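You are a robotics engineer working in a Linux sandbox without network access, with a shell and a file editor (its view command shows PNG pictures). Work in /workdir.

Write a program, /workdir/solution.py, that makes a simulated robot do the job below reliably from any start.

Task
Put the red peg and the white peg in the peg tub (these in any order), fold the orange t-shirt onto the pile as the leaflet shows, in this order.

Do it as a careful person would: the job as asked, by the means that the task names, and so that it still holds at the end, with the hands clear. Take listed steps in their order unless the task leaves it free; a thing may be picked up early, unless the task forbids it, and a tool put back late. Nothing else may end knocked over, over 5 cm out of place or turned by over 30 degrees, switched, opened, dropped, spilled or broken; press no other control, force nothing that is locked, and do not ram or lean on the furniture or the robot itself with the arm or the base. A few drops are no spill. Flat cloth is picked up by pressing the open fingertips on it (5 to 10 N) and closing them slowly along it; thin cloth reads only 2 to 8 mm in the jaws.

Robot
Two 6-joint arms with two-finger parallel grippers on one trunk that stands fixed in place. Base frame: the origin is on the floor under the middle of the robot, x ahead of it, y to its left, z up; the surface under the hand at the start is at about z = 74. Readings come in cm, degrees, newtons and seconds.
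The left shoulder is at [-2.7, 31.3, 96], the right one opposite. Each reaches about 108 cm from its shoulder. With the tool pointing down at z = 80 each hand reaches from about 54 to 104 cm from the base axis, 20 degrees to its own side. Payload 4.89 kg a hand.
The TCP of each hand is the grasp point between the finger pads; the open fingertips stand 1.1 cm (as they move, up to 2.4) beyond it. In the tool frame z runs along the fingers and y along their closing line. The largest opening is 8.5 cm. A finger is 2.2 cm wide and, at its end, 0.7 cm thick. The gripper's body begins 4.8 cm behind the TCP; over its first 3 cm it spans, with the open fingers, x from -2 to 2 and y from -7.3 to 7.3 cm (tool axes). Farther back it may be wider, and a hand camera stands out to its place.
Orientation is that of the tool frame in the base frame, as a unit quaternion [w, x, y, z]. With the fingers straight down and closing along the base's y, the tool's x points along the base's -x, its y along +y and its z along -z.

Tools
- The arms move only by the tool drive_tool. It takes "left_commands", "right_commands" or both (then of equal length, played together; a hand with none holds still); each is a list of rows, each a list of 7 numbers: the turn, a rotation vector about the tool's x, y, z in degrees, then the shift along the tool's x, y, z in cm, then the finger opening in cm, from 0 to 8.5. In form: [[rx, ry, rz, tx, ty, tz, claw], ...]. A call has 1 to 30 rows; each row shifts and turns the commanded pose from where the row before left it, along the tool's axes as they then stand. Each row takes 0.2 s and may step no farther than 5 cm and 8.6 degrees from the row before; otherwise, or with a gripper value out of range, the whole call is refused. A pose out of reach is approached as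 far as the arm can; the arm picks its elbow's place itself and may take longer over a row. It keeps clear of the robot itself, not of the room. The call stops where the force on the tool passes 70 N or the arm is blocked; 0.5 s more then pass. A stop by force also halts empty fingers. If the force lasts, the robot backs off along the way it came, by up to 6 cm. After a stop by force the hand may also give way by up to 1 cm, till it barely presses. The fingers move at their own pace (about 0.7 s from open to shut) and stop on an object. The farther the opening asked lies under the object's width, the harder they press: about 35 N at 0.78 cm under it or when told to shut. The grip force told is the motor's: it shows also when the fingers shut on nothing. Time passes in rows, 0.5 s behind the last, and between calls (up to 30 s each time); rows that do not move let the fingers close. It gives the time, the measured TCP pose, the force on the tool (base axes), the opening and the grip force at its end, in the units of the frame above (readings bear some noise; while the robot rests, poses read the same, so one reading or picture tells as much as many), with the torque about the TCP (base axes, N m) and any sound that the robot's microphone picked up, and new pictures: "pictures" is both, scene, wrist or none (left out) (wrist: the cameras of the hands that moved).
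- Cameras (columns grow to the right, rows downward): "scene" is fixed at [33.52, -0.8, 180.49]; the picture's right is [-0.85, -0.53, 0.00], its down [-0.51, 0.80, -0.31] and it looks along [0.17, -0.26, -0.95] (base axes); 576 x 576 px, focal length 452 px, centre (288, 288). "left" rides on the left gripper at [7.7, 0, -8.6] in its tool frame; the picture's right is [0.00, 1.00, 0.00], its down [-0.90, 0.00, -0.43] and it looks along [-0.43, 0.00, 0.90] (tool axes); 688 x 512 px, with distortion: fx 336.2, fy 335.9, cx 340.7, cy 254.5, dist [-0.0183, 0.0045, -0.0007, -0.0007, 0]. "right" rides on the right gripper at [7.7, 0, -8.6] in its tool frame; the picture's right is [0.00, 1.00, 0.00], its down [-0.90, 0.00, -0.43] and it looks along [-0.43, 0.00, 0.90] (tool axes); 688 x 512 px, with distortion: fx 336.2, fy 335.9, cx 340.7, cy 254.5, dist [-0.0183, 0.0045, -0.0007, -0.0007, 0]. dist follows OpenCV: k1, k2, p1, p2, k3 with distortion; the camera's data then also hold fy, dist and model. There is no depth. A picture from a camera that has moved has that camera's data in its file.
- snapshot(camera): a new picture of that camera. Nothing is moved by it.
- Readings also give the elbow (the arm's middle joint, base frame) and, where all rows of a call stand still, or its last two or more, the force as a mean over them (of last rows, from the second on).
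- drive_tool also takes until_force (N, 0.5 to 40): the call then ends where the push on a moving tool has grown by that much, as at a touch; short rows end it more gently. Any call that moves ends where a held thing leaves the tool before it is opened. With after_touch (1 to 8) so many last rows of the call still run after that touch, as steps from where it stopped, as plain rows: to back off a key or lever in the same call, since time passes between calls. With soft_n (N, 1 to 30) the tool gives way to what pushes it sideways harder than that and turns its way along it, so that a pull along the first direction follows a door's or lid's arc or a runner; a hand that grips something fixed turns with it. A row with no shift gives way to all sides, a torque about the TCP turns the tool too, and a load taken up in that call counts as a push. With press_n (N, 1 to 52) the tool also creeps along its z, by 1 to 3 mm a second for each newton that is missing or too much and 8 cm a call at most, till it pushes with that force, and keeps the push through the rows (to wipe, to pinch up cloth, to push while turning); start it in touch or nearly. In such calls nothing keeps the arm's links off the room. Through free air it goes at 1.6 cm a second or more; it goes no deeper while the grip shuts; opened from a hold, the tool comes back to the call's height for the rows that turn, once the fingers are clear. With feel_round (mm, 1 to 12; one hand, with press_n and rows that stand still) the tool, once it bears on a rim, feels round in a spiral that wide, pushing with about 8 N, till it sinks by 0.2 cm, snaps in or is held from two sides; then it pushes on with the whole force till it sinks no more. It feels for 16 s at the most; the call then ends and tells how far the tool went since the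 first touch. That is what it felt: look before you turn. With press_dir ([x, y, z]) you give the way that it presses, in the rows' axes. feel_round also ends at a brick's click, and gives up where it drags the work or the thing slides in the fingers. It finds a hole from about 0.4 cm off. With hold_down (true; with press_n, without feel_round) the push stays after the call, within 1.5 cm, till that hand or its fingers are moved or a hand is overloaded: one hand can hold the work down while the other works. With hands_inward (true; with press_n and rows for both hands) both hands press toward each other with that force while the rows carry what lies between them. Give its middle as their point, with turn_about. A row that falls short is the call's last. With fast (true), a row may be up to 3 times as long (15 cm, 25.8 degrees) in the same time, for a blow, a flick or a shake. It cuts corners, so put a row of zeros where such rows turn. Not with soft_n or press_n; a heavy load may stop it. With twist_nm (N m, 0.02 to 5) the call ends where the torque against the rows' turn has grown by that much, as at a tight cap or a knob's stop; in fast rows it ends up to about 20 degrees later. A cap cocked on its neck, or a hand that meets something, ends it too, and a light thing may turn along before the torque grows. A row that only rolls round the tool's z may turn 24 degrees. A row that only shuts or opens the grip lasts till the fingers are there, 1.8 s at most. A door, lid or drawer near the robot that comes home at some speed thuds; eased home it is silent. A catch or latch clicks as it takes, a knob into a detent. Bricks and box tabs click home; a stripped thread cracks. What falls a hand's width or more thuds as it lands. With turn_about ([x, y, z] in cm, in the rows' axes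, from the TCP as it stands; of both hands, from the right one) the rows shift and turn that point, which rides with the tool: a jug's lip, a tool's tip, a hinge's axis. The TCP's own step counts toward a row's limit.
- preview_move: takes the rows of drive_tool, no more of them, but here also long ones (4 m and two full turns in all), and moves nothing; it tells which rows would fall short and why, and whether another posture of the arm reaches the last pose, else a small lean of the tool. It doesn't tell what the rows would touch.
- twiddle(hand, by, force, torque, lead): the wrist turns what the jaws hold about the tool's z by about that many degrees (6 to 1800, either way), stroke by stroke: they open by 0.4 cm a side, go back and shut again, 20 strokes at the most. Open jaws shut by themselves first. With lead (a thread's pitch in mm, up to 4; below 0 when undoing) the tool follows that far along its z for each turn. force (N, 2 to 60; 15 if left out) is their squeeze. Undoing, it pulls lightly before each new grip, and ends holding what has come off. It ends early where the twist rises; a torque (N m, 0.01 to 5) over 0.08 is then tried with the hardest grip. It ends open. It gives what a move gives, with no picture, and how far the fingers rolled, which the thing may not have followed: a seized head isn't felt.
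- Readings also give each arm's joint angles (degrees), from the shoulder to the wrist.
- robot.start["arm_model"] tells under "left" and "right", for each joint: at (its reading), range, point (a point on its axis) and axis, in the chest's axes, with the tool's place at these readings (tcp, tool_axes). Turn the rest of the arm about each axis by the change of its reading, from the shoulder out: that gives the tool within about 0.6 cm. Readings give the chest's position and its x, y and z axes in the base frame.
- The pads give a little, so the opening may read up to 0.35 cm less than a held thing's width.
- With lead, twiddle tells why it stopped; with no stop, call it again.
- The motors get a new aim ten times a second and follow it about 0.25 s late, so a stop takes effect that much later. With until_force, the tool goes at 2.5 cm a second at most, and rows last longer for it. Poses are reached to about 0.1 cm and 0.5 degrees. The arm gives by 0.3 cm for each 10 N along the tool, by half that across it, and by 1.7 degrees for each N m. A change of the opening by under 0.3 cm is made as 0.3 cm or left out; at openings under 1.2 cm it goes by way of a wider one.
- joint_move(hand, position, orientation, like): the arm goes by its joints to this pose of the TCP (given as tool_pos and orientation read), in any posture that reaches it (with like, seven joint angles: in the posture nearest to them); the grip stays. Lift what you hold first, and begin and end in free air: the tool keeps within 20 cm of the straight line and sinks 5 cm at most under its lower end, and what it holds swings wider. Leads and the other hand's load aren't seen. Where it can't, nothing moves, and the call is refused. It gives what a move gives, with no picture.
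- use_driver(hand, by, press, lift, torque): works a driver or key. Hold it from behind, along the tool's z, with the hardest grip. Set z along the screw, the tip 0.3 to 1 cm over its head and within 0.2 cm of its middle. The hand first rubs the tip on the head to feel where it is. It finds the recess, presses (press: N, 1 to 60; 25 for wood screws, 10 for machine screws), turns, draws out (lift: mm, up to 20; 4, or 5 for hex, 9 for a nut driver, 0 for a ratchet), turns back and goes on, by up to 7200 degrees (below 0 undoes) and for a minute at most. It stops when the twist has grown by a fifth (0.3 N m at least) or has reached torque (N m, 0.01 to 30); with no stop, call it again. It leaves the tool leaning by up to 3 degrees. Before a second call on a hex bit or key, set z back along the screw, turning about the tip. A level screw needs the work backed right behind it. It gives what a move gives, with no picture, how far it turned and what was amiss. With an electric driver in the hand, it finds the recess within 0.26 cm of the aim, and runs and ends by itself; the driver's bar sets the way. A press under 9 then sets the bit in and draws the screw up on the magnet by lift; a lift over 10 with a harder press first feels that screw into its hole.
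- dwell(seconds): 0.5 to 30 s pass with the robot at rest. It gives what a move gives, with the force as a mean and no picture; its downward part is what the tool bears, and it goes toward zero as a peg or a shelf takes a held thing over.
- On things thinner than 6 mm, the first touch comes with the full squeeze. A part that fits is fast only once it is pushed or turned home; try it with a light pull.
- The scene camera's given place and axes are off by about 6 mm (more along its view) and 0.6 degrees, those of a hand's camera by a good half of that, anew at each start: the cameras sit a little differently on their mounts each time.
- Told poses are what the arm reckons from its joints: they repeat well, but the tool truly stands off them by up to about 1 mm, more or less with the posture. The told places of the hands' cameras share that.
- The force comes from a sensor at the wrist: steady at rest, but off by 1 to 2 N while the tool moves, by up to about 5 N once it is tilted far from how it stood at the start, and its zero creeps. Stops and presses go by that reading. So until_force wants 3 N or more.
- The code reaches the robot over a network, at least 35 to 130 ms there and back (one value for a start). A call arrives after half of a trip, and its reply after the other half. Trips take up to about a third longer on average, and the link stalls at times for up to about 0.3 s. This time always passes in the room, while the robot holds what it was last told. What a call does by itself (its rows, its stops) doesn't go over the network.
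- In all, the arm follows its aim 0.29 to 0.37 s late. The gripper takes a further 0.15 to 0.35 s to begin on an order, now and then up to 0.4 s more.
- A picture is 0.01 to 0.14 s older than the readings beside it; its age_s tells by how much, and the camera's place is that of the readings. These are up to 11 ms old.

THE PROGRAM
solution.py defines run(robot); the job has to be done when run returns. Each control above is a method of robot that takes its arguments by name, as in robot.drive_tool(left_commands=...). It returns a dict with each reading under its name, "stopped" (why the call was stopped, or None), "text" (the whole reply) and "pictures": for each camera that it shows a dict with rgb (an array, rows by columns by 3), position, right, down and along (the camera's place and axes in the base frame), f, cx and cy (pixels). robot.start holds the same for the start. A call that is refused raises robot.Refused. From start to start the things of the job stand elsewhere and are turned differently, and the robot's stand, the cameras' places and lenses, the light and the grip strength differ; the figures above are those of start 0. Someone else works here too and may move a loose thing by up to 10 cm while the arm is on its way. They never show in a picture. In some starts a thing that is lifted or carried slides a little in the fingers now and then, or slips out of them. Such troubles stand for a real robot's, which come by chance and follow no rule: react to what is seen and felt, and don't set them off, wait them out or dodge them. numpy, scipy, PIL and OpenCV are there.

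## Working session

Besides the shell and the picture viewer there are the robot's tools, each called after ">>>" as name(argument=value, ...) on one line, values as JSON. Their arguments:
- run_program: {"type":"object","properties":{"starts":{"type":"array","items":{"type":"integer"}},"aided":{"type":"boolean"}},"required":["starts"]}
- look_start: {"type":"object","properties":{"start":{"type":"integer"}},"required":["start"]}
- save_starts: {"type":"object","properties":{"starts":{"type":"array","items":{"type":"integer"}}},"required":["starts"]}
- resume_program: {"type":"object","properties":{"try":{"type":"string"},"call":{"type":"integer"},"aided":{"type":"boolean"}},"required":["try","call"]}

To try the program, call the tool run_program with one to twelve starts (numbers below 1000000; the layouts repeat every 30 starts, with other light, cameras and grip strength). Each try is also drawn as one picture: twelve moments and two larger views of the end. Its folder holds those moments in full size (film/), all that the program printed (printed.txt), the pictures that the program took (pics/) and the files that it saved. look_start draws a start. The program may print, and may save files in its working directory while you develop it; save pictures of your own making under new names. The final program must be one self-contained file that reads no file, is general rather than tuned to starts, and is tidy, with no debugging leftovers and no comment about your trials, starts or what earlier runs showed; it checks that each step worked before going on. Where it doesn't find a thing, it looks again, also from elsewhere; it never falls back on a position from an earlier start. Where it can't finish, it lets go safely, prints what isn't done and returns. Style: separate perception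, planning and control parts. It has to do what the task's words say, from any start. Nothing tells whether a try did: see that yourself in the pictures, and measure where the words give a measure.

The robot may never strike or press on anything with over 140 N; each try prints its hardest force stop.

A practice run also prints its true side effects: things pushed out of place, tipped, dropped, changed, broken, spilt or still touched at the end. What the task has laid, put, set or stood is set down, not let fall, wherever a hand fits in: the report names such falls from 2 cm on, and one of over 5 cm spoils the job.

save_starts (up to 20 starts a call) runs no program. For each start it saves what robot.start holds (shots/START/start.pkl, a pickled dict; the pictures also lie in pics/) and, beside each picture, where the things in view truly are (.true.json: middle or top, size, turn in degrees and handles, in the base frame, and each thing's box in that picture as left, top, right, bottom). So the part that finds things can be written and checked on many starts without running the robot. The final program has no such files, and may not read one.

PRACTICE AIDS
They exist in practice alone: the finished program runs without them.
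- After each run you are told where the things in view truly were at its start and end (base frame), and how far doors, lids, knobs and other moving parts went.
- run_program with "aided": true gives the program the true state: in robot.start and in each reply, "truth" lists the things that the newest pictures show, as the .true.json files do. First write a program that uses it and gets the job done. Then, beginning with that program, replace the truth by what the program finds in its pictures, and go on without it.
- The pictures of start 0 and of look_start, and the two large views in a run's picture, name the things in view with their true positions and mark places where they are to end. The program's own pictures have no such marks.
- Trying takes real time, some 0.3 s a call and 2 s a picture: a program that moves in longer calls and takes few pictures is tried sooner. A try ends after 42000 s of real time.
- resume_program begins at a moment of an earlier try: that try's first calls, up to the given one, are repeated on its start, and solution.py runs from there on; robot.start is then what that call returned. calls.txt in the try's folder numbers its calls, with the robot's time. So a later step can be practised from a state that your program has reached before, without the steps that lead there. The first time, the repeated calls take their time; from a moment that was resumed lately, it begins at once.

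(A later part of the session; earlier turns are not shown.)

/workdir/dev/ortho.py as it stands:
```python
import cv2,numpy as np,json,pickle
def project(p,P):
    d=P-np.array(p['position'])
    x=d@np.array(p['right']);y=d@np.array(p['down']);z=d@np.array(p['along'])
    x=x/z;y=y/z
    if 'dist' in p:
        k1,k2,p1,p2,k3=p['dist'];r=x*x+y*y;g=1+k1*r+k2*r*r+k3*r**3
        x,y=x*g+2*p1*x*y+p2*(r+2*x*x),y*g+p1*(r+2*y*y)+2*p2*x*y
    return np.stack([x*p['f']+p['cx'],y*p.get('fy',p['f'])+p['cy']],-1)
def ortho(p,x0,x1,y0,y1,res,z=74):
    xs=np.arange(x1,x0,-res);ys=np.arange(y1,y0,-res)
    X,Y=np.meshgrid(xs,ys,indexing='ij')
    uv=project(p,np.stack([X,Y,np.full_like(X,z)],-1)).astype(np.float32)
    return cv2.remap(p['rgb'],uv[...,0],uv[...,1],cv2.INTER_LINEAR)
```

```bash
cd /workdir; cat dev/e5.py; cat dev/instr.py; cat dev/mk.sh; cat dev/py; cat dev/lib.py
```

```text
D=dict(s1='plain',Amid=0,along=0,hem=(3,1.4),swing='p1',shake=0,seq=0,sp=(3,1.5,1.2),slean=0,up=('a',3,1.4),tr='b',redo=1)
VAR={4:dict(),
     6:dict(s1='shake',hem=(2.2,1.0),swing='p2',sp=(2.2,1.1,.8),up=('a',2.4,1.0),tr='d'),
     14:dict(s1='edge',shake=1,seq=1,up=('b',3,1.2),tr='d'),
     16:dict(Amid=1,hem=(3,2.3),swing='small',slean=25,up=('b',3,1.2),tr='collar'),
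     17:dict(along=1,hem=(3,.8),swing='pump',sp='edge',tr='b'),
     19:dict(s1='shake',along=1,shake=1,seq=1,sp=(2.2,1.1,.8),up=('d',3,1.5),tr='one'),
     22:dict(Amid=1,s1='shake',swing='p15',hem=(2.2,1.0),slean=25,tr='one'),
     24:dict(swing='small',shake=1,sp='edge',seq=1,up=('d',3,1.5),tr='d'),
     28:dict(s1='edge',along=1,swing='p15',sp=(3,1.5,.8),up=('b',3,.8),tr='b'),
     0:dict(s1='shake',swing='p1',shake=1,hem=(2.6,1.2),seq=1,up=('a',3,.8),tr='d'),
     8:dict(s1='edge',Amid=1,swing='p1',hem=(2.2,1.0),tr='b'),
     12:dict(s1='shake',swing='p15',shake=1,seq=2,up=('b',3,1.2),tr='collar')}
SW={'p1':(-28,[(-14,44),(0,44),(0,44),(0,31),(-5,20),(-11,13)],20),
    'p15':(-28,[(-14,44),(0,44),(0,44),(0,38),(-2,26),(-8,16)],19),
    'p2':(-28,[(-14,44),(0,44),(0,44),(0,44),(0,31),(-5,20),(-11,13)],16),
    'pump':(0,[(-13,44),(-26,44),(-26,44),(-13,44),(0,44),(0,41),(0,28),(-4,17),(-10,11)],22),
    'small':(-14,[(0,43),(0,43),(0,39),(-3,29),(-12,19),(-21,11)],11)}
def best(plans):
    plans=[p for p in plans if p]
    if not plans: raise Trouble('no plan')
    return min(plans,key=lambda p:p.cost)
class Job:
    def __init__(s,robot):
        s.h=Hands(robot); T=[o for o in robot.start['truth'] if o['name'].startswith('orange')][0]
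        s.lay=min(LAY,key=lambda k:np.linalg.norm(np.array(T['centre'][:2])-LAY[k][3])); th,a0,b0=LAY[s.lay][:3]
        s.h.set_frame(Frame(towards(th)*a0+towards(th+90)*b0,th)); s.p=Planner(s.h.frame); s.V=dict(D,**VAR.get(s.lay,{})); print(s.lay,s.V)
        s.p.boxes['leaflet']=Box(Frame(np.array([70.,25]),0),(15,32),27)
    def go(s,goals):
        t=s.p.travel(s.h.spots(),goals)
        if not t: raise Trouble('no way')
        s.h.follow(t,opening={h:8.5 for h in goals})
    def look(s,name,centre,radius,height=0,hand=None):
        TAG[0]=name; centre=np.array(centre,float)
        for h in ([hand] if hand else sorted(HANDS,key=lambda h:s.p.arms[h].distance(centre))):
            for spot in s.p.viewpoints(h,centre,radius,height):
                t=s.p.travel(s.h.spots(),{h:spot})
                if t:
                    s.h.follow(t,opening={h:8.5}); return s.h.picture(h)
        raise Trouble('no view')
    def shirt(s,name,centre,radius,height=.4):
        v=TopView(s.look(name,centre,radius),centre,36,height); m=v.shirt()
        if m is None: raise Trouble('no shirt')
        print(name,'area',round(m.sum()*PIXEL**2),'whole',v.whole(m)); return v.grid[m]
    def cycle(s,holds,legs,senses=(1,-1)):
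        t=time.time(); p=s.p.cycle(s.h.spots(),holds,legs,senses); print('   plan',list(holds),p and round(p.cost,1),f'{time.time()-t:.1f}s'); return p
    def take(s,plan,name):
        TAG[0]=name
        s.h.follow(plan.legs['travel'],opening={h:k.opening for h,k in plan.holds.items()}); s.h.follow(plan.legs['down'],step=3.1)
        for h in plan.holds: s.h.picture(h,name+'0')
        s.h.pinch(plan.holds)
        for h in plan.holds: s.h.picture(h,name+'1')
        if any(s.h.width(h)<.08 for h in plan.holds):
            s.put(plan,name+'miss'); raise Trouble('missed')
    def put(s,plan,name):
        for h in plan.holds: s.h.picture(h,name+'2')
        s.h.grip({h:[max(3,k.opening)]*2 for h,k in plan.holds.items()}); s.h.rise(plan.holds,7)
        for h in plan.holds: s.h.picture(h,name+'3')
    def pegs(s):
        s.go({}); s.h.picture('scene','survey'); P=LAY[s.lay]; s.pile=Frame(s.h.frame.local(P[4]),P[5]+90-s.h.frame.angle)
        s.p.boxes['pile']=Box(s.pile,(12,10),4.2); s.p.boxes['heap']=Box(Frame(TRUTH['orange t-shirt']['centre'][:2],0),(5,5),10)
        s.look('over',s.pile.outer([10,8]),30)
        for k,name in enumerate(('red peg','white peg')):
            for attempt in range(2):
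                s.look('tub',TRUTH['peg tub top']['top'][:2],11,4,hand='right'); s.look('pegs',s.pile.origin,13,4.2,hand='right')
                G,T=TRUTH[name],TRUTH['peg tub top']; tub=Frame(T['top'][:2],T['yaw']); c=G['centre'][:2]; plans=[]
                for off in (0,30,-30,55,-55):
                    q=tub.outer(np.array([0,1.5] if off==0 else [1.8,0])*(1-2*k)); tn=(tub.angle+off-G['yaw']+90)%180-90
                    p=s.cycle({'right':Hold(c,G['centre'][2]-.5,G['yaw']+90,4.2,slack=0,hover=7)},
                        dict(carry={'right':[Key(c,13,0,mode='level',steady=10),Key(q,11,tn,mode='level',steady=10)]},lower={'right':[Key(q,1.2,tn,mode='level',steady=30)]}))
                    if p: break
                if not p: print('no peg plan'); break
                s.h.follow(p.legs['travel'],opening={'right':4.2}); s.h.picture('right','peghover'); print('moved',r1(TRUTH[name]['centre']-G['centre']))
                if np.linalg.norm(TRUTH[name]['centre']-G['centre'])>.5: continue
                s.h.follow(p.legs['down']); s.h.grip({'right':[1.2]*3}); s.h.picture('right','peggrip'); s.h.follow(p.legs['carry']); s.h.picture('right','tubhover')
                print('tub moved',r1(TRUTH['peg tub top']['top']-T['top'])); d=np.append((TRUTH['peg tub top']['top']-T['top'])[:2],[0]*4)
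                if np.abs(d).max()>.5: s.h.follow({'right':[s.h.spots()['right']+d]})
                s.h.follow({'right':p.legs['lower']['right']+d},until_force=6); s.h.grip({'right':[s.h.width('right')+.9]*2}); s.h.rise(['right'],10); break
        s.look('tubend',TRUTH['peg tub top']['top'][:2],11,4,hand='right'); T=TRUTH['peg tub top']; tub=Frame(T['top'][:2],T['yaw'])
        s.p.boxes['tub']=Box(tub,(7,5.5),5); s.m=max(.8,tub.outer([[7,5.5],[7,-5.5],[-7,5.5],[-7,-5.5]])[:,1].max()-1)+24; print('m',s.m)
    def pair(s,pts,span,turn=(0,0),**kw):
        return {h:[Key(np.array([a,s.m+SIDE[h]*span/2]),z,turn[i],**kw) for a,z in pts] for i,h in enumerate(HANDS)}
    def open_heap(s):
        V=s.V; c=TRUTH['orange t-shirt']['centre'][:2]; m=True
        for h in HANDS:
            v=TopView(s.look('heap',c,20,hand=h),c,30,.8); m=m&v.shirt()
        P=v.grid[m]; E=sleeve_ends(P); d=heading(E[0]-E[1]); G=[e+2.7*unit(P[np.linalg.norm(P-e,axis=1)<4].mean(0)-e) for e in E]
        if V['Amid']: G[0]=G[0]+2.2*towards(d+120)
        print('ends',r1(E),r1(G)); holds={h:Hold(g,1.0,d+(0 if V['along'] else 90),4 if not V['along'] else 3.4,hover=13) for h,g in zip(HANDS,G)}; tn=(90-d,)*2
        lift=s.pair([(14,38)],34,tn)
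        for h,g in zip(HANDS,G): lift[h].insert(0,Key(g+SIDE[h]*2*towards(d),14))
        legs=dict(lift=lift,spread=s.pair([(14,38)],45,tn,steady=30))
        if V['s1']=='shake': legs['shake']=s.pair([(14,50),(14,37),(14,50),(14,37),(14,38)],41,tn,steady=30)
        legs['lay']=s.pair([(-4,36),(-4,23),(12,20),(24,8),(26,1.5)] if V['s1']=='edge' else [(3,36),(5,29),(20,14),(25,1.5)],41,tn)
        p=best([s.cycle(holds,legs)]); s.take(p,'slv'); s.h.follow(p.legs['lift']); s.h.follow(p.legs['spread'],until_force=3.5); del s.p.boxes['heap']
        S=s.h.spots(); span=S['left'][1]-S['right'][1]; print('SPAN',round(span,1)); s.h.picture('scene','hang1')
        sh=lambda leg,less:{h:leg[h]+[0,SIDE[h]*(span-less-41)/2,0,0,0,0] for h in HANDS}
        if 'shake' in legs: s.h.follow(sh(p.legs['shake'],1.5),fast=True)
        s.h.follow(sh(p.legs['lay'],1),step=4.2); s.put(p,'slv')
    def hem_lay(s,P,name):
        V=s.V; w,ia=V['hem']; ib=1.5; C=sorted([c[:2] for c in TRUTH['orange t-shirt']['own_corners'][:2]],key=lambda p:-p[1]); e=unit(C[0]-C[1]); n=np.array([e[1],-e[0]])
        print('plain corners',[r1(extreme(P,(-1,k*.7))) for k in (1,-1)],'true',r1(C))
        C=[extreme(P[np.linalg.norm(P-c,axis=1)<3],-n+k*e) for c,k in zip(C,(1,-1))]; print('corners',r1(C))
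        holds={h:Hold(c+n*(ia-.1)-SIDE[h]*e*(ib-.1),.7,heading(n),w) for h,c in zip(HANDS,C)}; tn=(-heading(n),)*2; span=31.0-2*ib
        st,rows,gain=SW[V['swing']]; am=48-gain; lift=s.pair([(16,44)],span,tn)
        for h in HANDS: lift[h].insert(0,Key(holds[h].point+n*5,14))
        legs=dict(lift=lift)
        if V['shake']: legs['shake']=s.pair([(16,57),(16,45),(16,57),(16,45)],span,tn,steady=30)
        legs['back']=s.pair([(am+st,44)],span,tn); legs['swing']=s.pair([(am+a,z) for a,z in rows],span,tn,steady=60)
        legs['lay']=s.pair([(9,6),(2.3+ia,1.2)],span,tn)
        p=best([s.cycle(holds,legs)]); s.take(p,name); s.h.follow(p.legs['lift']); s.h.picture('scene','hang2')
        if V['shake']: s.h.follow(p.legs['shake'],fast=True)
        s.h.follow(p.legs['back'],step=3,rest=4); s.h.picture('scene','back'); s.swing(p.legs['swing']); s.h.picture('scene','swung')
        s.h.follow(p.legs['lay'],step=3.5); s.put(p,name)
    def swing(s,leg):
        if s.h.drive({h:s.h.rows(h,leg[h],[0]*len(leg[h])) for h in HANDS},fast=True): raise Trouble('swing stopped')
    def measure(s,P,straight,name):
        F=body_frame(P,straight); Q=F.local(P); st=np.arange(2,Q[:,0].max()-1,4.); r,l=sides(Q,st)
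        print('MEAS',name,r1(F.origin),round(F.angle,1),'len',r1([Q[:,0].min(),Q[:,0].max()]),'\n     left',r1(l),'\n     right',r1(r)); return F,Q
    def arc(s,F,p,q,high,end,wish=(0,0)):
        keys=[]
        for t in np.radians([50,90,130,180]):
            f=(1-np.cos(t))/2; keys.append(Key(F.outer(p+(q-p)*f),.8+(end-.8)*f+high*np.sin(t),0,np.array(wish)*np.cos(t),steady=2))
        return keys
    def fold_side(s,F,Q,k,name):
        V=s.V; c=9.3; cor=extreme(Q[Q[:,0]<10],(-1,k)); tip=extreme(Q[Q[:,0]>20],(.3,k)); print('fold',k,'corner',r1(cor),'sleeve',r1(tip))
        u=unit([-.5,k*.87]); nrm=np.array([-.87,-k*.5]); wish=-k*V['slean']*towards(F.angle+90)
        if V['sp']=='edge': w=3; pts=[(cor+[2,-k*.9],90),(tip-u*2+nrm*.9,heading(nrm))]
        else: w,ia,ib=V['sp']; pts=[(cor+[ia,-k*ib],90 if V['slean'] and 0 else 0),(tip-u*ia+nrm*(ib+.2),heading(u))]
        items=[]
        for i,(p,cl) in enumerate(pts):
            r=abs(p[1])-c; q=np.array([p[0],k*(c-r+1.2)])
            items.append((Hold(F.outer(p),.7,F.angle+cl,w,wish=wish),s.arc(F,p,q,max(2.5,.62*r),1.6+.4*(k>0)*i,wish)))
        groups=[[1],[0]] if V['seq']==1 else [[0],[1]] if V['seq'] else [[0,1]]
        for g in groups:
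            ps=[s.cycle({h:items[i][0] for h,i in zip(hs,g)},dict(fold={h:items[i][1] for h,i in zip(hs,g)})) for hs in (HANDS,HANDS[::-1])]
            if len(g)>1 and not any(ps): groups+=[[1],[0]]; continue
            p=best(ps)
            s.take(p,name); s.h.follow(p.legs['fold'],step=3.2); s.put(p,name)
    def hem_up(s,F,Q):
        kind,w,ins=s.V['up']; L=Q[:,0].max(); yf=L-22.4; holds={}; leg={}; wish=(25 if kind=='b' else 0)*towards(F.angle)
        for h in HANDS:
            k=SIDE[h]; cor=extreme(Q[Q[:,0]<10],(-1,k)); p=cor+{'a':[ins,-k*1.5],'b':[ins,-k*2.2],'d':[ins,-k*ins]}[kind]
            holds[h]=Hold(F.outer(p),1.0,F.angle+{'a':0,'b':90,'d':-k*45}[kind],w,wish=wish); q=np.array([2*yf-p[0]-1.5,p[1]])
            leg[h]=s.arc(F,p,q,11,2.6,wish)
            if kind=='b':
                for key in leg[h]: key.point=key.point-k*.6*towards(F.angle+90)
        p=best([s.cycle(holds,dict(fold=leg))]); s.take(p,'up'); s.h.follow(p.legs['fold'],step=4); s.put(p,'up')
    def transfer(s,F,Q):
        kind=s.V['tr']; L=Q[:,0].max(); plans=[]; far=kind=='collar'; sg=-1 if far else 1
        pts={}
        for h in (HANDS if kind!='one' else ['right']):
            k=-SIDE[h]; cor=extreme(Q,(-sg,k))
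            pts[h]=np.array([1.2,0]) if kind=='one' else cor+{'b':[1.0,-k*2.0],'a':[1.5,-k*1.3],'d':[1.3,-k*1.3],'collar':[-2.2,-k*2.2]}[kind]
        cl=lambda h:F.angle+{'b':90,'a':0,'d':SIDE[h]*45,'collar':90,'one':0}[kind]
        holds={h:Hold(F.outer(p),1.4,cl(h),3.8,wish=sg*25*towards(F.angle)*(kind in('b','collar','one')),slack=15) for h,p in pts.items()}
        half=0 if kind=='one' else abs(pts['left'][1]-pts['right'][1])/2-(.6 if kind in('b','collar') else 0); mid=F.outer(np.mean(list(pts.values()),0))
        top=mid+sg*7*towards(F.angle); over=s.pile.outer([15 if not far else -12,0])
        for sense in (1,-1):
            tot=sense*-180+wrap(s.pile.angle-F.angle); lift={}; lay={}
            for h in pts:
                at=lambda c,ang:c-SIDE[h]*half*towards(ang+90)
                lift[h]=[Key(at(mid+sg*2*towards(F.angle),F.angle),10),Key(at(top,F.angle),27)]
                lift[h]+=[Key(at(top+(over-top)*(i/10)**2*.6,F.angle+tot*i/10),29,tot*i/10) for i in range(1,11)]
                way=[(15,28.5),(13.5,22.5),(4,17),(-4,10),(-8.5,6.4)] if not far else [(-13,28.5),(-12.5,24),(-4,17),(3,10.5),(6.5,6.6)]
                lay[h]=[Key(s.pile.outer([a,SIDE[h]*half]),z,tot,sg*35*towards(s.pile.angle)*min(1,i/2)) for i,(a,z) in enumerate(way)]
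            plans.append(s.cycle(holds,dict(lift=lift,lay=lay),(sense,)))
        if not any(plans) and kind!='one':
            s.V['tr']={'b':'d','d':'one','collar':'b','a':'b'}[kind]; print('fallback',s.V['tr']); return s.transfer(F,Q)
        p=best(plans); s.take(p,'tr'); s.h.follow(p.legs['lift']); s.h.picture('scene','hang3')
        for h in p.holds: s.h.picture(h,'hang3')
        s.h.follow(p.legs['lay'],step=3.5); s.put(p,'tr')
    def retry(s,f):
        for i in range(2):
            try: return f()
            except Trouble as e:
                print('TROUBLE',e)
                if 'missed' not in str(e) or i: raise
def run(robot):
    j=Job(robot)
    try:
        j.m=25
        try: j.pegs()
        except Trouble as e: print('PEG TROUBLE',e); j.h.grip({'right':[4,4]}); j.h.rise(['right'],10)
        j.retry(j.open_heap); c=np.array([23,j.m])
        j.retry(lambda:j.hem_lay(j.shirt('s1',c-[6,0],27),'hem')); P=j.shirt('s2',c,28); F,Q=j.measure(P,20,'s2')
        if j.V['redo'] and (len(P)*PIXEL**2<1230 or Q[:,0].max()<39.5):
            j.V.update(shake=1,swing='p15' if j.V['swing']=='p1' else 'p1'); j.hem_lay(P,'hemb'); F,Q=j.measure(j.shirt('s2b',c,28),20,'s2b')
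        j.retry(lambda:j.fold_side(F,Q,-1,'f1')); Q=F.local(P:=j.shirt('s3',c,28)); print('   left',r1(sides(Q,np.arange(2,41,4.))[1]),'\n   right',r1(sides(Q,np.arange(2,41,4.))[0]))
        j.retry(lambda:j.fold_side(F,Q,1,'f2')); F,Q=j.measure(j.shirt('s4',c,24,.8),35,'s4')
        j.retry(lambda:j.hem_up(F,Q)); F,Q=j.measure(j.shirt('s5',F.outer([30,0]),17,1.2),17,'s5')
        j.retry(lambda:j.transfer(F,Q)); j.measure(j.shirt('s6',j.pile.origin,17,5.2),17,'s6'); j.look('s6r',j.pile.origin,17,5,hand='right'); j.go({}); j.h.picture('scene','end')
    except Exception:
        print(traceback.format_exc())
        try: j.h.picture('scene','fail')
        except Exception: pass


# ---- dev only
import time, pickle, traceback
LOG=open('log.txt','w'); T0=time.time()
def print(*a):
    LOG.write(' '.join(str(x) for x in a)+'\n'); LOG.flush()
def r1(x): return np.round(np.array(x,float),1).tolist()
_drive=Hands.drive
def drive(s,rows,**how):
    st=_drive(s,rows,**how); S=s.spots(rows)
    print(f"  t={s.reading['time']:.1f} real={time.time()-T0:.0f} n={len(next(iter(rows.values())))} {how or ''} {'STOP '+str(st) if st else ''}",*[f"{h[0]}:{r1(S[h])} w={s.width(h)} F={s.reading[h+'_wrist_force']}" for h in rows])
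    return st
Hands.drive=drive
NPIC=[0]; TRUTH={}
def picture(s,camera,name=None):
    r=s.robot.snapshot(camera=camera); p=dict(r['pictures'][camera])
    p.update({axis:s.frame.direction(p[axis]) for axis in ('right','down','along')},position=s.frame.place(p['position']),on_hand=camera in HANDS)
    tr={}
    for o in r.get('truth') or []:
        d={k:(s.frame.place(v) if k in('centre','neck','top') else [s.frame.place(c) for c in v] if k.endswith('corners') else v-s.frame.angle if k=='yaw' else v) for k,v in o.items()}
        n=o['name']
        if 'centre' not in o: n+=' top'
        elif n.startswith('folded'): n='pile' if o['centre'][2]>76 else 'pile0'
        tr[n]=d
    TRUTH.update(tr); NPIC[0]+=1; name=name or TAG[0]
    if 'orange t-shirt' in tr: print('   truth',name,{k:(r1(v) if k!='lies_open' else v) for k,v in tr['orange t-shirt'].items() if k not in('name','box')})
    pickle.dump(dict(p,truth=tr,frame=(s.frame.origin,s.frame.angle),time=r.get('time'),spots=s.spots()),open(f'p{NPIC[0]:03d}_{name}_{camera}.pkl','wb'))
    return p
TAG=['x']; Hands.picture=picture
cd /workdir
python3 -c "
import pickle
L=pickle.load(open('dev/layouts.pkl','rb'))
print('LAY=',{k:(float(v['th']),round(float(v['a0']),1),round(float(v['b0']),1),v['T']['orange t-shirt']['centre'][:2],v['T']['pile']['centre'][:2],v['T']['pile']['yaw']) for k,v in L.items()})" > /tmp/lay.py
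cat src/[1-4]*.py dev/instr.py /tmp/lay.py "$@" > solution.py
#!/bin/sh
PYTHONPATH=/workdir/dev:$PYTHONPATH OMP_NUM_THREADS=1 exec python3 -W ignore "$@"
import sys,pickle,glob,os,numpy as np,cv2
sys.path.insert(0,'/workdir/dev')
src=''.join(open(f).read() for f in sorted(glob.glob('/workdir/src/[1-3]*.py')))
exec(compile(src,'src','exec'))
def load(f): return pickle.load(open(f,'rb'))
def pk(run,start,pat): return sorted(glob.glob(f'/workdir/runs/{run:03d}_start{start}/p???_{pat}.pkl'))
def top(f,centre=None,half=30,h=.4,px=8,truth=True):
    "ortho picture, a up, b left"
    p=load(f); T=p.get('truth',{}).get('orange t-shirt')
    if centre is None: centre=(23,25)
    global PIXEL; old=PIXEL; PIXEL=1/px
    v=TopView(dict(p,on_hand=False),centre,half,h); PIXEL=old
    im=np.uint8(np.clip(v.rgb*v.seen[...,None],0,1)*255).copy()
    P=lambda q:(int((centre[1]+half-q[1])*px),int((centre[0]+half-q[0])*px))
    for k in range(-100,150,10):
        x,y=P((k,k)); cv2.line(im,(x,0),(x,5),(255,255,255)); cv2.line(im,(0,y),(5,y),(255,255,255))
        cv2.putText(im,str(k),(6,y+4),0,.3,(255,255,255)); cv2.putText(im,str(k),(x-6,14),0,.3,(255,255,255))
    if T and truth:
        for c,col in zip(T['own_corners']+[T['neck']],[(255,0,255),(0,0,255),(0,160,0),(0,255,255),(255,255,255)]): cv2.circle(im,P(c),2,col,-1)
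    return im
def label(im,t):
    im=im.copy(); cv2.putText(im,t,(3,im.shape[0]-5),0,.45,(0,0,0),3); cv2.putText(im,t,(3,im.shape[0]-5),0,.45,(255,255,0),1); return im
def sheet(ims,cols,out='/tmp/s.png',size=None):
    if size: ims=[cv2.resize(i,size,interpolation=cv2.INTER_AREA) for i in ims]
    H,W=max(i.shape[0] for i in ims),max(i.shape[1] for i in ims); rows=-(-len(ims)//cols); S=np.zeros((rows*H,cols*W,3),np.uint8)
    for k,i in enumerate(ims): S[k//cols*H:k//cols*H+i.shape[0],k%cols*W:k%cols*W+i.shape[1]]=i
    cv2.imwrite(out,S[...,::-1])
def name(f): return f.split('_start')[1].split('/')[0]+' '+os.path.basename(f)[1:-4]
def starts(run): return sorted(int(d.split('start')[1]) for d in glob.glob(f'/workdir/runs/{run:03d}_start*'))
def stage(run,pat,cols=4,S=None,**k): sheet([label(top(f,**k),name(f)) for s in S or starts(run) for f in pk(run,s,pat)],cols)
def raw(files,cols=4,size=(430,320),crop=None):
    ims=[]
    for f in files:
        im=load(f)['rgb']
        if crop: im=im[crop[1]:crop[3],crop[0]:crop[2]]
        ims.append(label(cv2.resize(im,size,interpolation=cv2.INTER_AREA),name(f)))
    sheet(ims,cols)
```

```bash
cd /workdir; cat dev/mock1.py; cat dev/mockall.sh; cat dev/layouts.py | head -60
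```

```text
"kinematic mock: ideal shirt outlines by stage name"
import sys,pickle,json,numpy as np,os,cv2
from scipy.spatial.transform import Rotation as Rot
LL=pickle.load(open('/workdir/dev/layouts.pkl','rb'))
HALF=[(0,15.65),(24.7,15.65),(24.3,19.7),(32.3,23.3),(38.2,13),(42,4.3),(40.7,0)]
def sym(h): return np.array(h+[(a,-b) for a,b in h[::-1]])
class Mock:
    class Refused(Exception): pass
    def __init__(s,i,mod):
        s.start=pickle.load(open(f'/workdir/shots/{i}/start.pkl','rb')); s.l=l=LL[i%30]; s.T=dict(l['T']); s.mod=mod; s.i=i; s.st=dict(s.start); s.gap=99
        s.F=mod['Frame'](l['u']*l['a0']+l['v']*l['b0'],l['th'])
        s.T['top']=[o for f in ('scene',) for o in json.load(open(f'/workdir/shots/{i}/pics/000_scene.true.json'))['things'] if 'top' in o][0]
        s.start['truth']=list(s.T.values())
    def drive_tool(s,**k):
        s.st=dict(s.st); n=0; M=s.mod; tr={}
        for h in ('left','right'):
            q=s.st[h+'_orientation']; p=np.array(s.st[h+'_tool_pos']);R=Rot.from_quat([*q[1:],q[0]]).as_matrix(); m=3 if k.get('fast') else 1
            rows=k.get(h+'_commands') or [[0]*6+[s.st[h+'_width']]]*len(k.get('left_commands') or k['right_commands']); n=len(rows); assert 1<=n<=30; tr[h]=[]
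            for r in rows:
                assert np.linalg.norm(r[:3])<=8.6*m and np.linalg.norm(r[3:6])<=5*m and 0<=r[6]<=8.5,r
                p=p+R@r[3:6];R=R@Rot.from_rotvec(r[:3],degrees=True).as_matrix(); tr[h].append((p,R))
            q=Rot.from_matrix(R).as_quat(); s.st[h+'_tool_pos']=p.round(2).tolist(); s.st[h+'_orientation']=[q[3],*q[:3]]; s.st[h+'_width']=max(.4,r[6])
        import arm
        for a,b in zip(tr['left'],tr['right']):
            A,B=arm.chain('left',*a),arm.chain('right',*b); g=arm.gap(A,B) if np.linalg.norm(a[0]-b[0])<40 else (99,)
            if g[0]<.8 or max(A['D'],B['D'])>81.2 or min(A['D'],B['D'])<19 or max(abs(A['roll']),abs(B['roll']))>172: print('  layout',s.i,M['TAG'][0],'t',round(s.st['time'],1),'gap',np.round(g,1),[(round(c['D'],1),round(c['roll'])) for c in (A,B)]); break
        s.st['time']+=n*.2+.6; s.st['stopped']=None
        return s.st
    def snapshot(s,camera):
        tag=s.mod['TAG'][0]; p=dict(s.start['pictures'][camera]); m=s.mod.get('JOB') and s.mod['JOB'][0].m or 25
        if camera!='scene':
            q=s.st[camera+'_orientation']; R=Rot.from_quat([*q[1:],q[0]]).as_matrix()
            p.update(position=np.array(s.st[camera+'_tool_pos'])+R@[7.7,0,-8.6],right=R[:,1],down=R@[-.9026,0,-.4306],along=R@[-.4306,0,.9026])
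        T=dict(s.T); sh=T['orange t-shirt']=dict(T['orange t-shirt']); z=74.4; strip=[(0,9.4),(39.5,9.4),(42,4.3),(40.7,0)]
        poly={'s1':sym([(2,15),(17,16),(22,22),(24,20)]),'s2':sym(HALF),'s3':np.array(HALF+[(a,-b) for a,b in strip[::-1]]),'s4':sym(strip),'s5':sym([(19.5,9.4)]+strip[1:])}.get(tag[:2])
        if poly is not None: poly=s.F.outer(poly+[2.3,m]); sh['own_corners']=[[*poly[0],74],[*poly[-1],74]]
        elif tag[:2]=='s6': poly=s.F.outer(sym([(19.5,9.4)]+strip[1:])+[-16,-10]); z=79
        else:
            A,B=[np.array(c[:2]) for c in sh['own_corners'][2:]]; d=(A-B)/20.5; n=np.array([-d[1],d[0]]); poly=np.array([A+2*d,(A+B)/2+9*n,B-2*d,(A+B)/2-9*n])
        from ortho import project
        im=np.full_like(p['rgb'],(160,190,160)); cv2.fillPoly(im,[np.int32(project(p,np.column_stack([poly,[z]*len(poly)]))*8)],(220,120,50),cv2.LINE_AA,3); p['rgb']=im
        return dict(s.st,pictures={camera:p},truth=[v for k,v in T.items() if k not in('pile','pile0','leaflet','peg tub')])
sys.path.insert(0,'/workdir/dev')
for i in sys.argv[1:]:
    os.makedirs(f'/tmp/mock/{i}',exist_ok=True); os.chdir(f'/tmp/mock/{i}')
    mod={'__name__':'__main__'}; exec(compile(open('/workdir/solution.py').read(),'solution.py','exec'),mod); mod['pickle']=type('P',(),{'dump':staticmethod(lambda *a:None)})
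    m=Mock(int(i),mod); mod['run'](m); log=open('log.txt').read().splitlines()
    print(i,'done',round(m.st['time']),[l for l in log if 'TROUBLE' in l or 'no peg' in l],log[-6:] if any('Traceback' in l for l in log) else '',flush=True)
cd /workdir; A=(); B=(); k=0
for i in "$@"; do if (( k++ % 2 )); then B+=($i); else A+=($i); fi; done
(OMP_NUM_THREADS=1 python3 -W ignore dev/mock1.py ${A[@]} 2>&1 | cut -c1-150) & (OMP_NUM_THREADS=1 python3 -W ignore dev/mock1.py ${B[@]} 2>&1 | cut -c1-150); wait
for i in "$@"; do echo $i $(grep '   plan' /tmp/mock/$i/log.txt | sed "s/.*\] //; s/ .*//" | tr '\n' '|'); done
import sys;sys.path.insert(0,'/workdir/dev')
from ortho import *
import glob
def things(i):
    T={}
    for j in (i,i+30):
      for f in glob.glob(f'/workdir/shots/{j}/pics/*.true.json'):
        for o in json.load(open(f))['things']:
            if 'centre' in o:
                n=o['name']
                if n.startswith('folded'): n='pile' if o['centre'][2]>76 else 'pile0'
                T[n]=o
    return T
if __name__=='__main__':
  out={}
  for i in range(30):
    s=pickle.load(open(f'/workdir/shots/{i}/start.pkl','rb')); T=things(i)
    o=ortho(s['pictures']['scene'],0,170,-110,110,0.25)
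    hsv=cv2.cvtColor(cv2.GaussianBlur(o,(5,5),0),cv2.COLOR_RGB2HSV).astype(int); f=cv2.GaussianBlur(o,(5,5),0).astype(float)
    g=(f[...,1]-np.maximum(f[...,0],f[...,2]))/(f.sum(-1)+1)*3
    m=cv2.morphologyEx((g>0.05).astype(np.uint8),cv2.MORPH_OPEN,np.ones((7,7)))
    n,l,st,_=cv2.connectedComponentsWithStats(m); m=(l==1+np.argmax(st[1:,4]))
    r,c=np.nonzero(m); P=np.stack([170-r*.25,110-c*.25],1)
    H=cv2.convexHull(P.astype(np.float32))[:,0]; pc=np.array(T['pile']['centre'][:2])
    best=None
    for th in np.arange(-70,20,.25):
        u=np.array([np.cos(np.radians(th)),np.sin(np.radians(th))]); v=np.array([-u[1],u[0]])
        a0=(H@u).min()
        if not 10<pc@u-a0<20: continue
        sc=((P@u-a0)<1.5).sum()
        if best is None or sc>best[0]: best=(sc,th,u,v,a0)
    _,th,u,v,a0=best; b0=pc@v+10
    F=lambda p:np.array([np.array(p[:2])@u-a0,np.array(p[:2])@v-b0]).round(0)
    out[i]=dict(th=th,u=u,v=v,a0=a0,b0=b0,T=T)
    print(i,th,'L',F([6,42]),'R',F([6,-42]),'pile',F(pc),T['pile']['yaw']+90-th,'heap',F(T['orange t-shirt']['centre']),'tub',F(T['peg tub']['centre']) if 'peg tub' in T else None,'leaf',F(T['leaflet']['centre']) if 'leaflet' in T else None,'b',int((P@v).min()-b0),int((P@v).max()-b0),'a',int((P@u).max()-a0))
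  pickle.dump(out,open('/workdir/dev/layouts.pkl','wb'))
```

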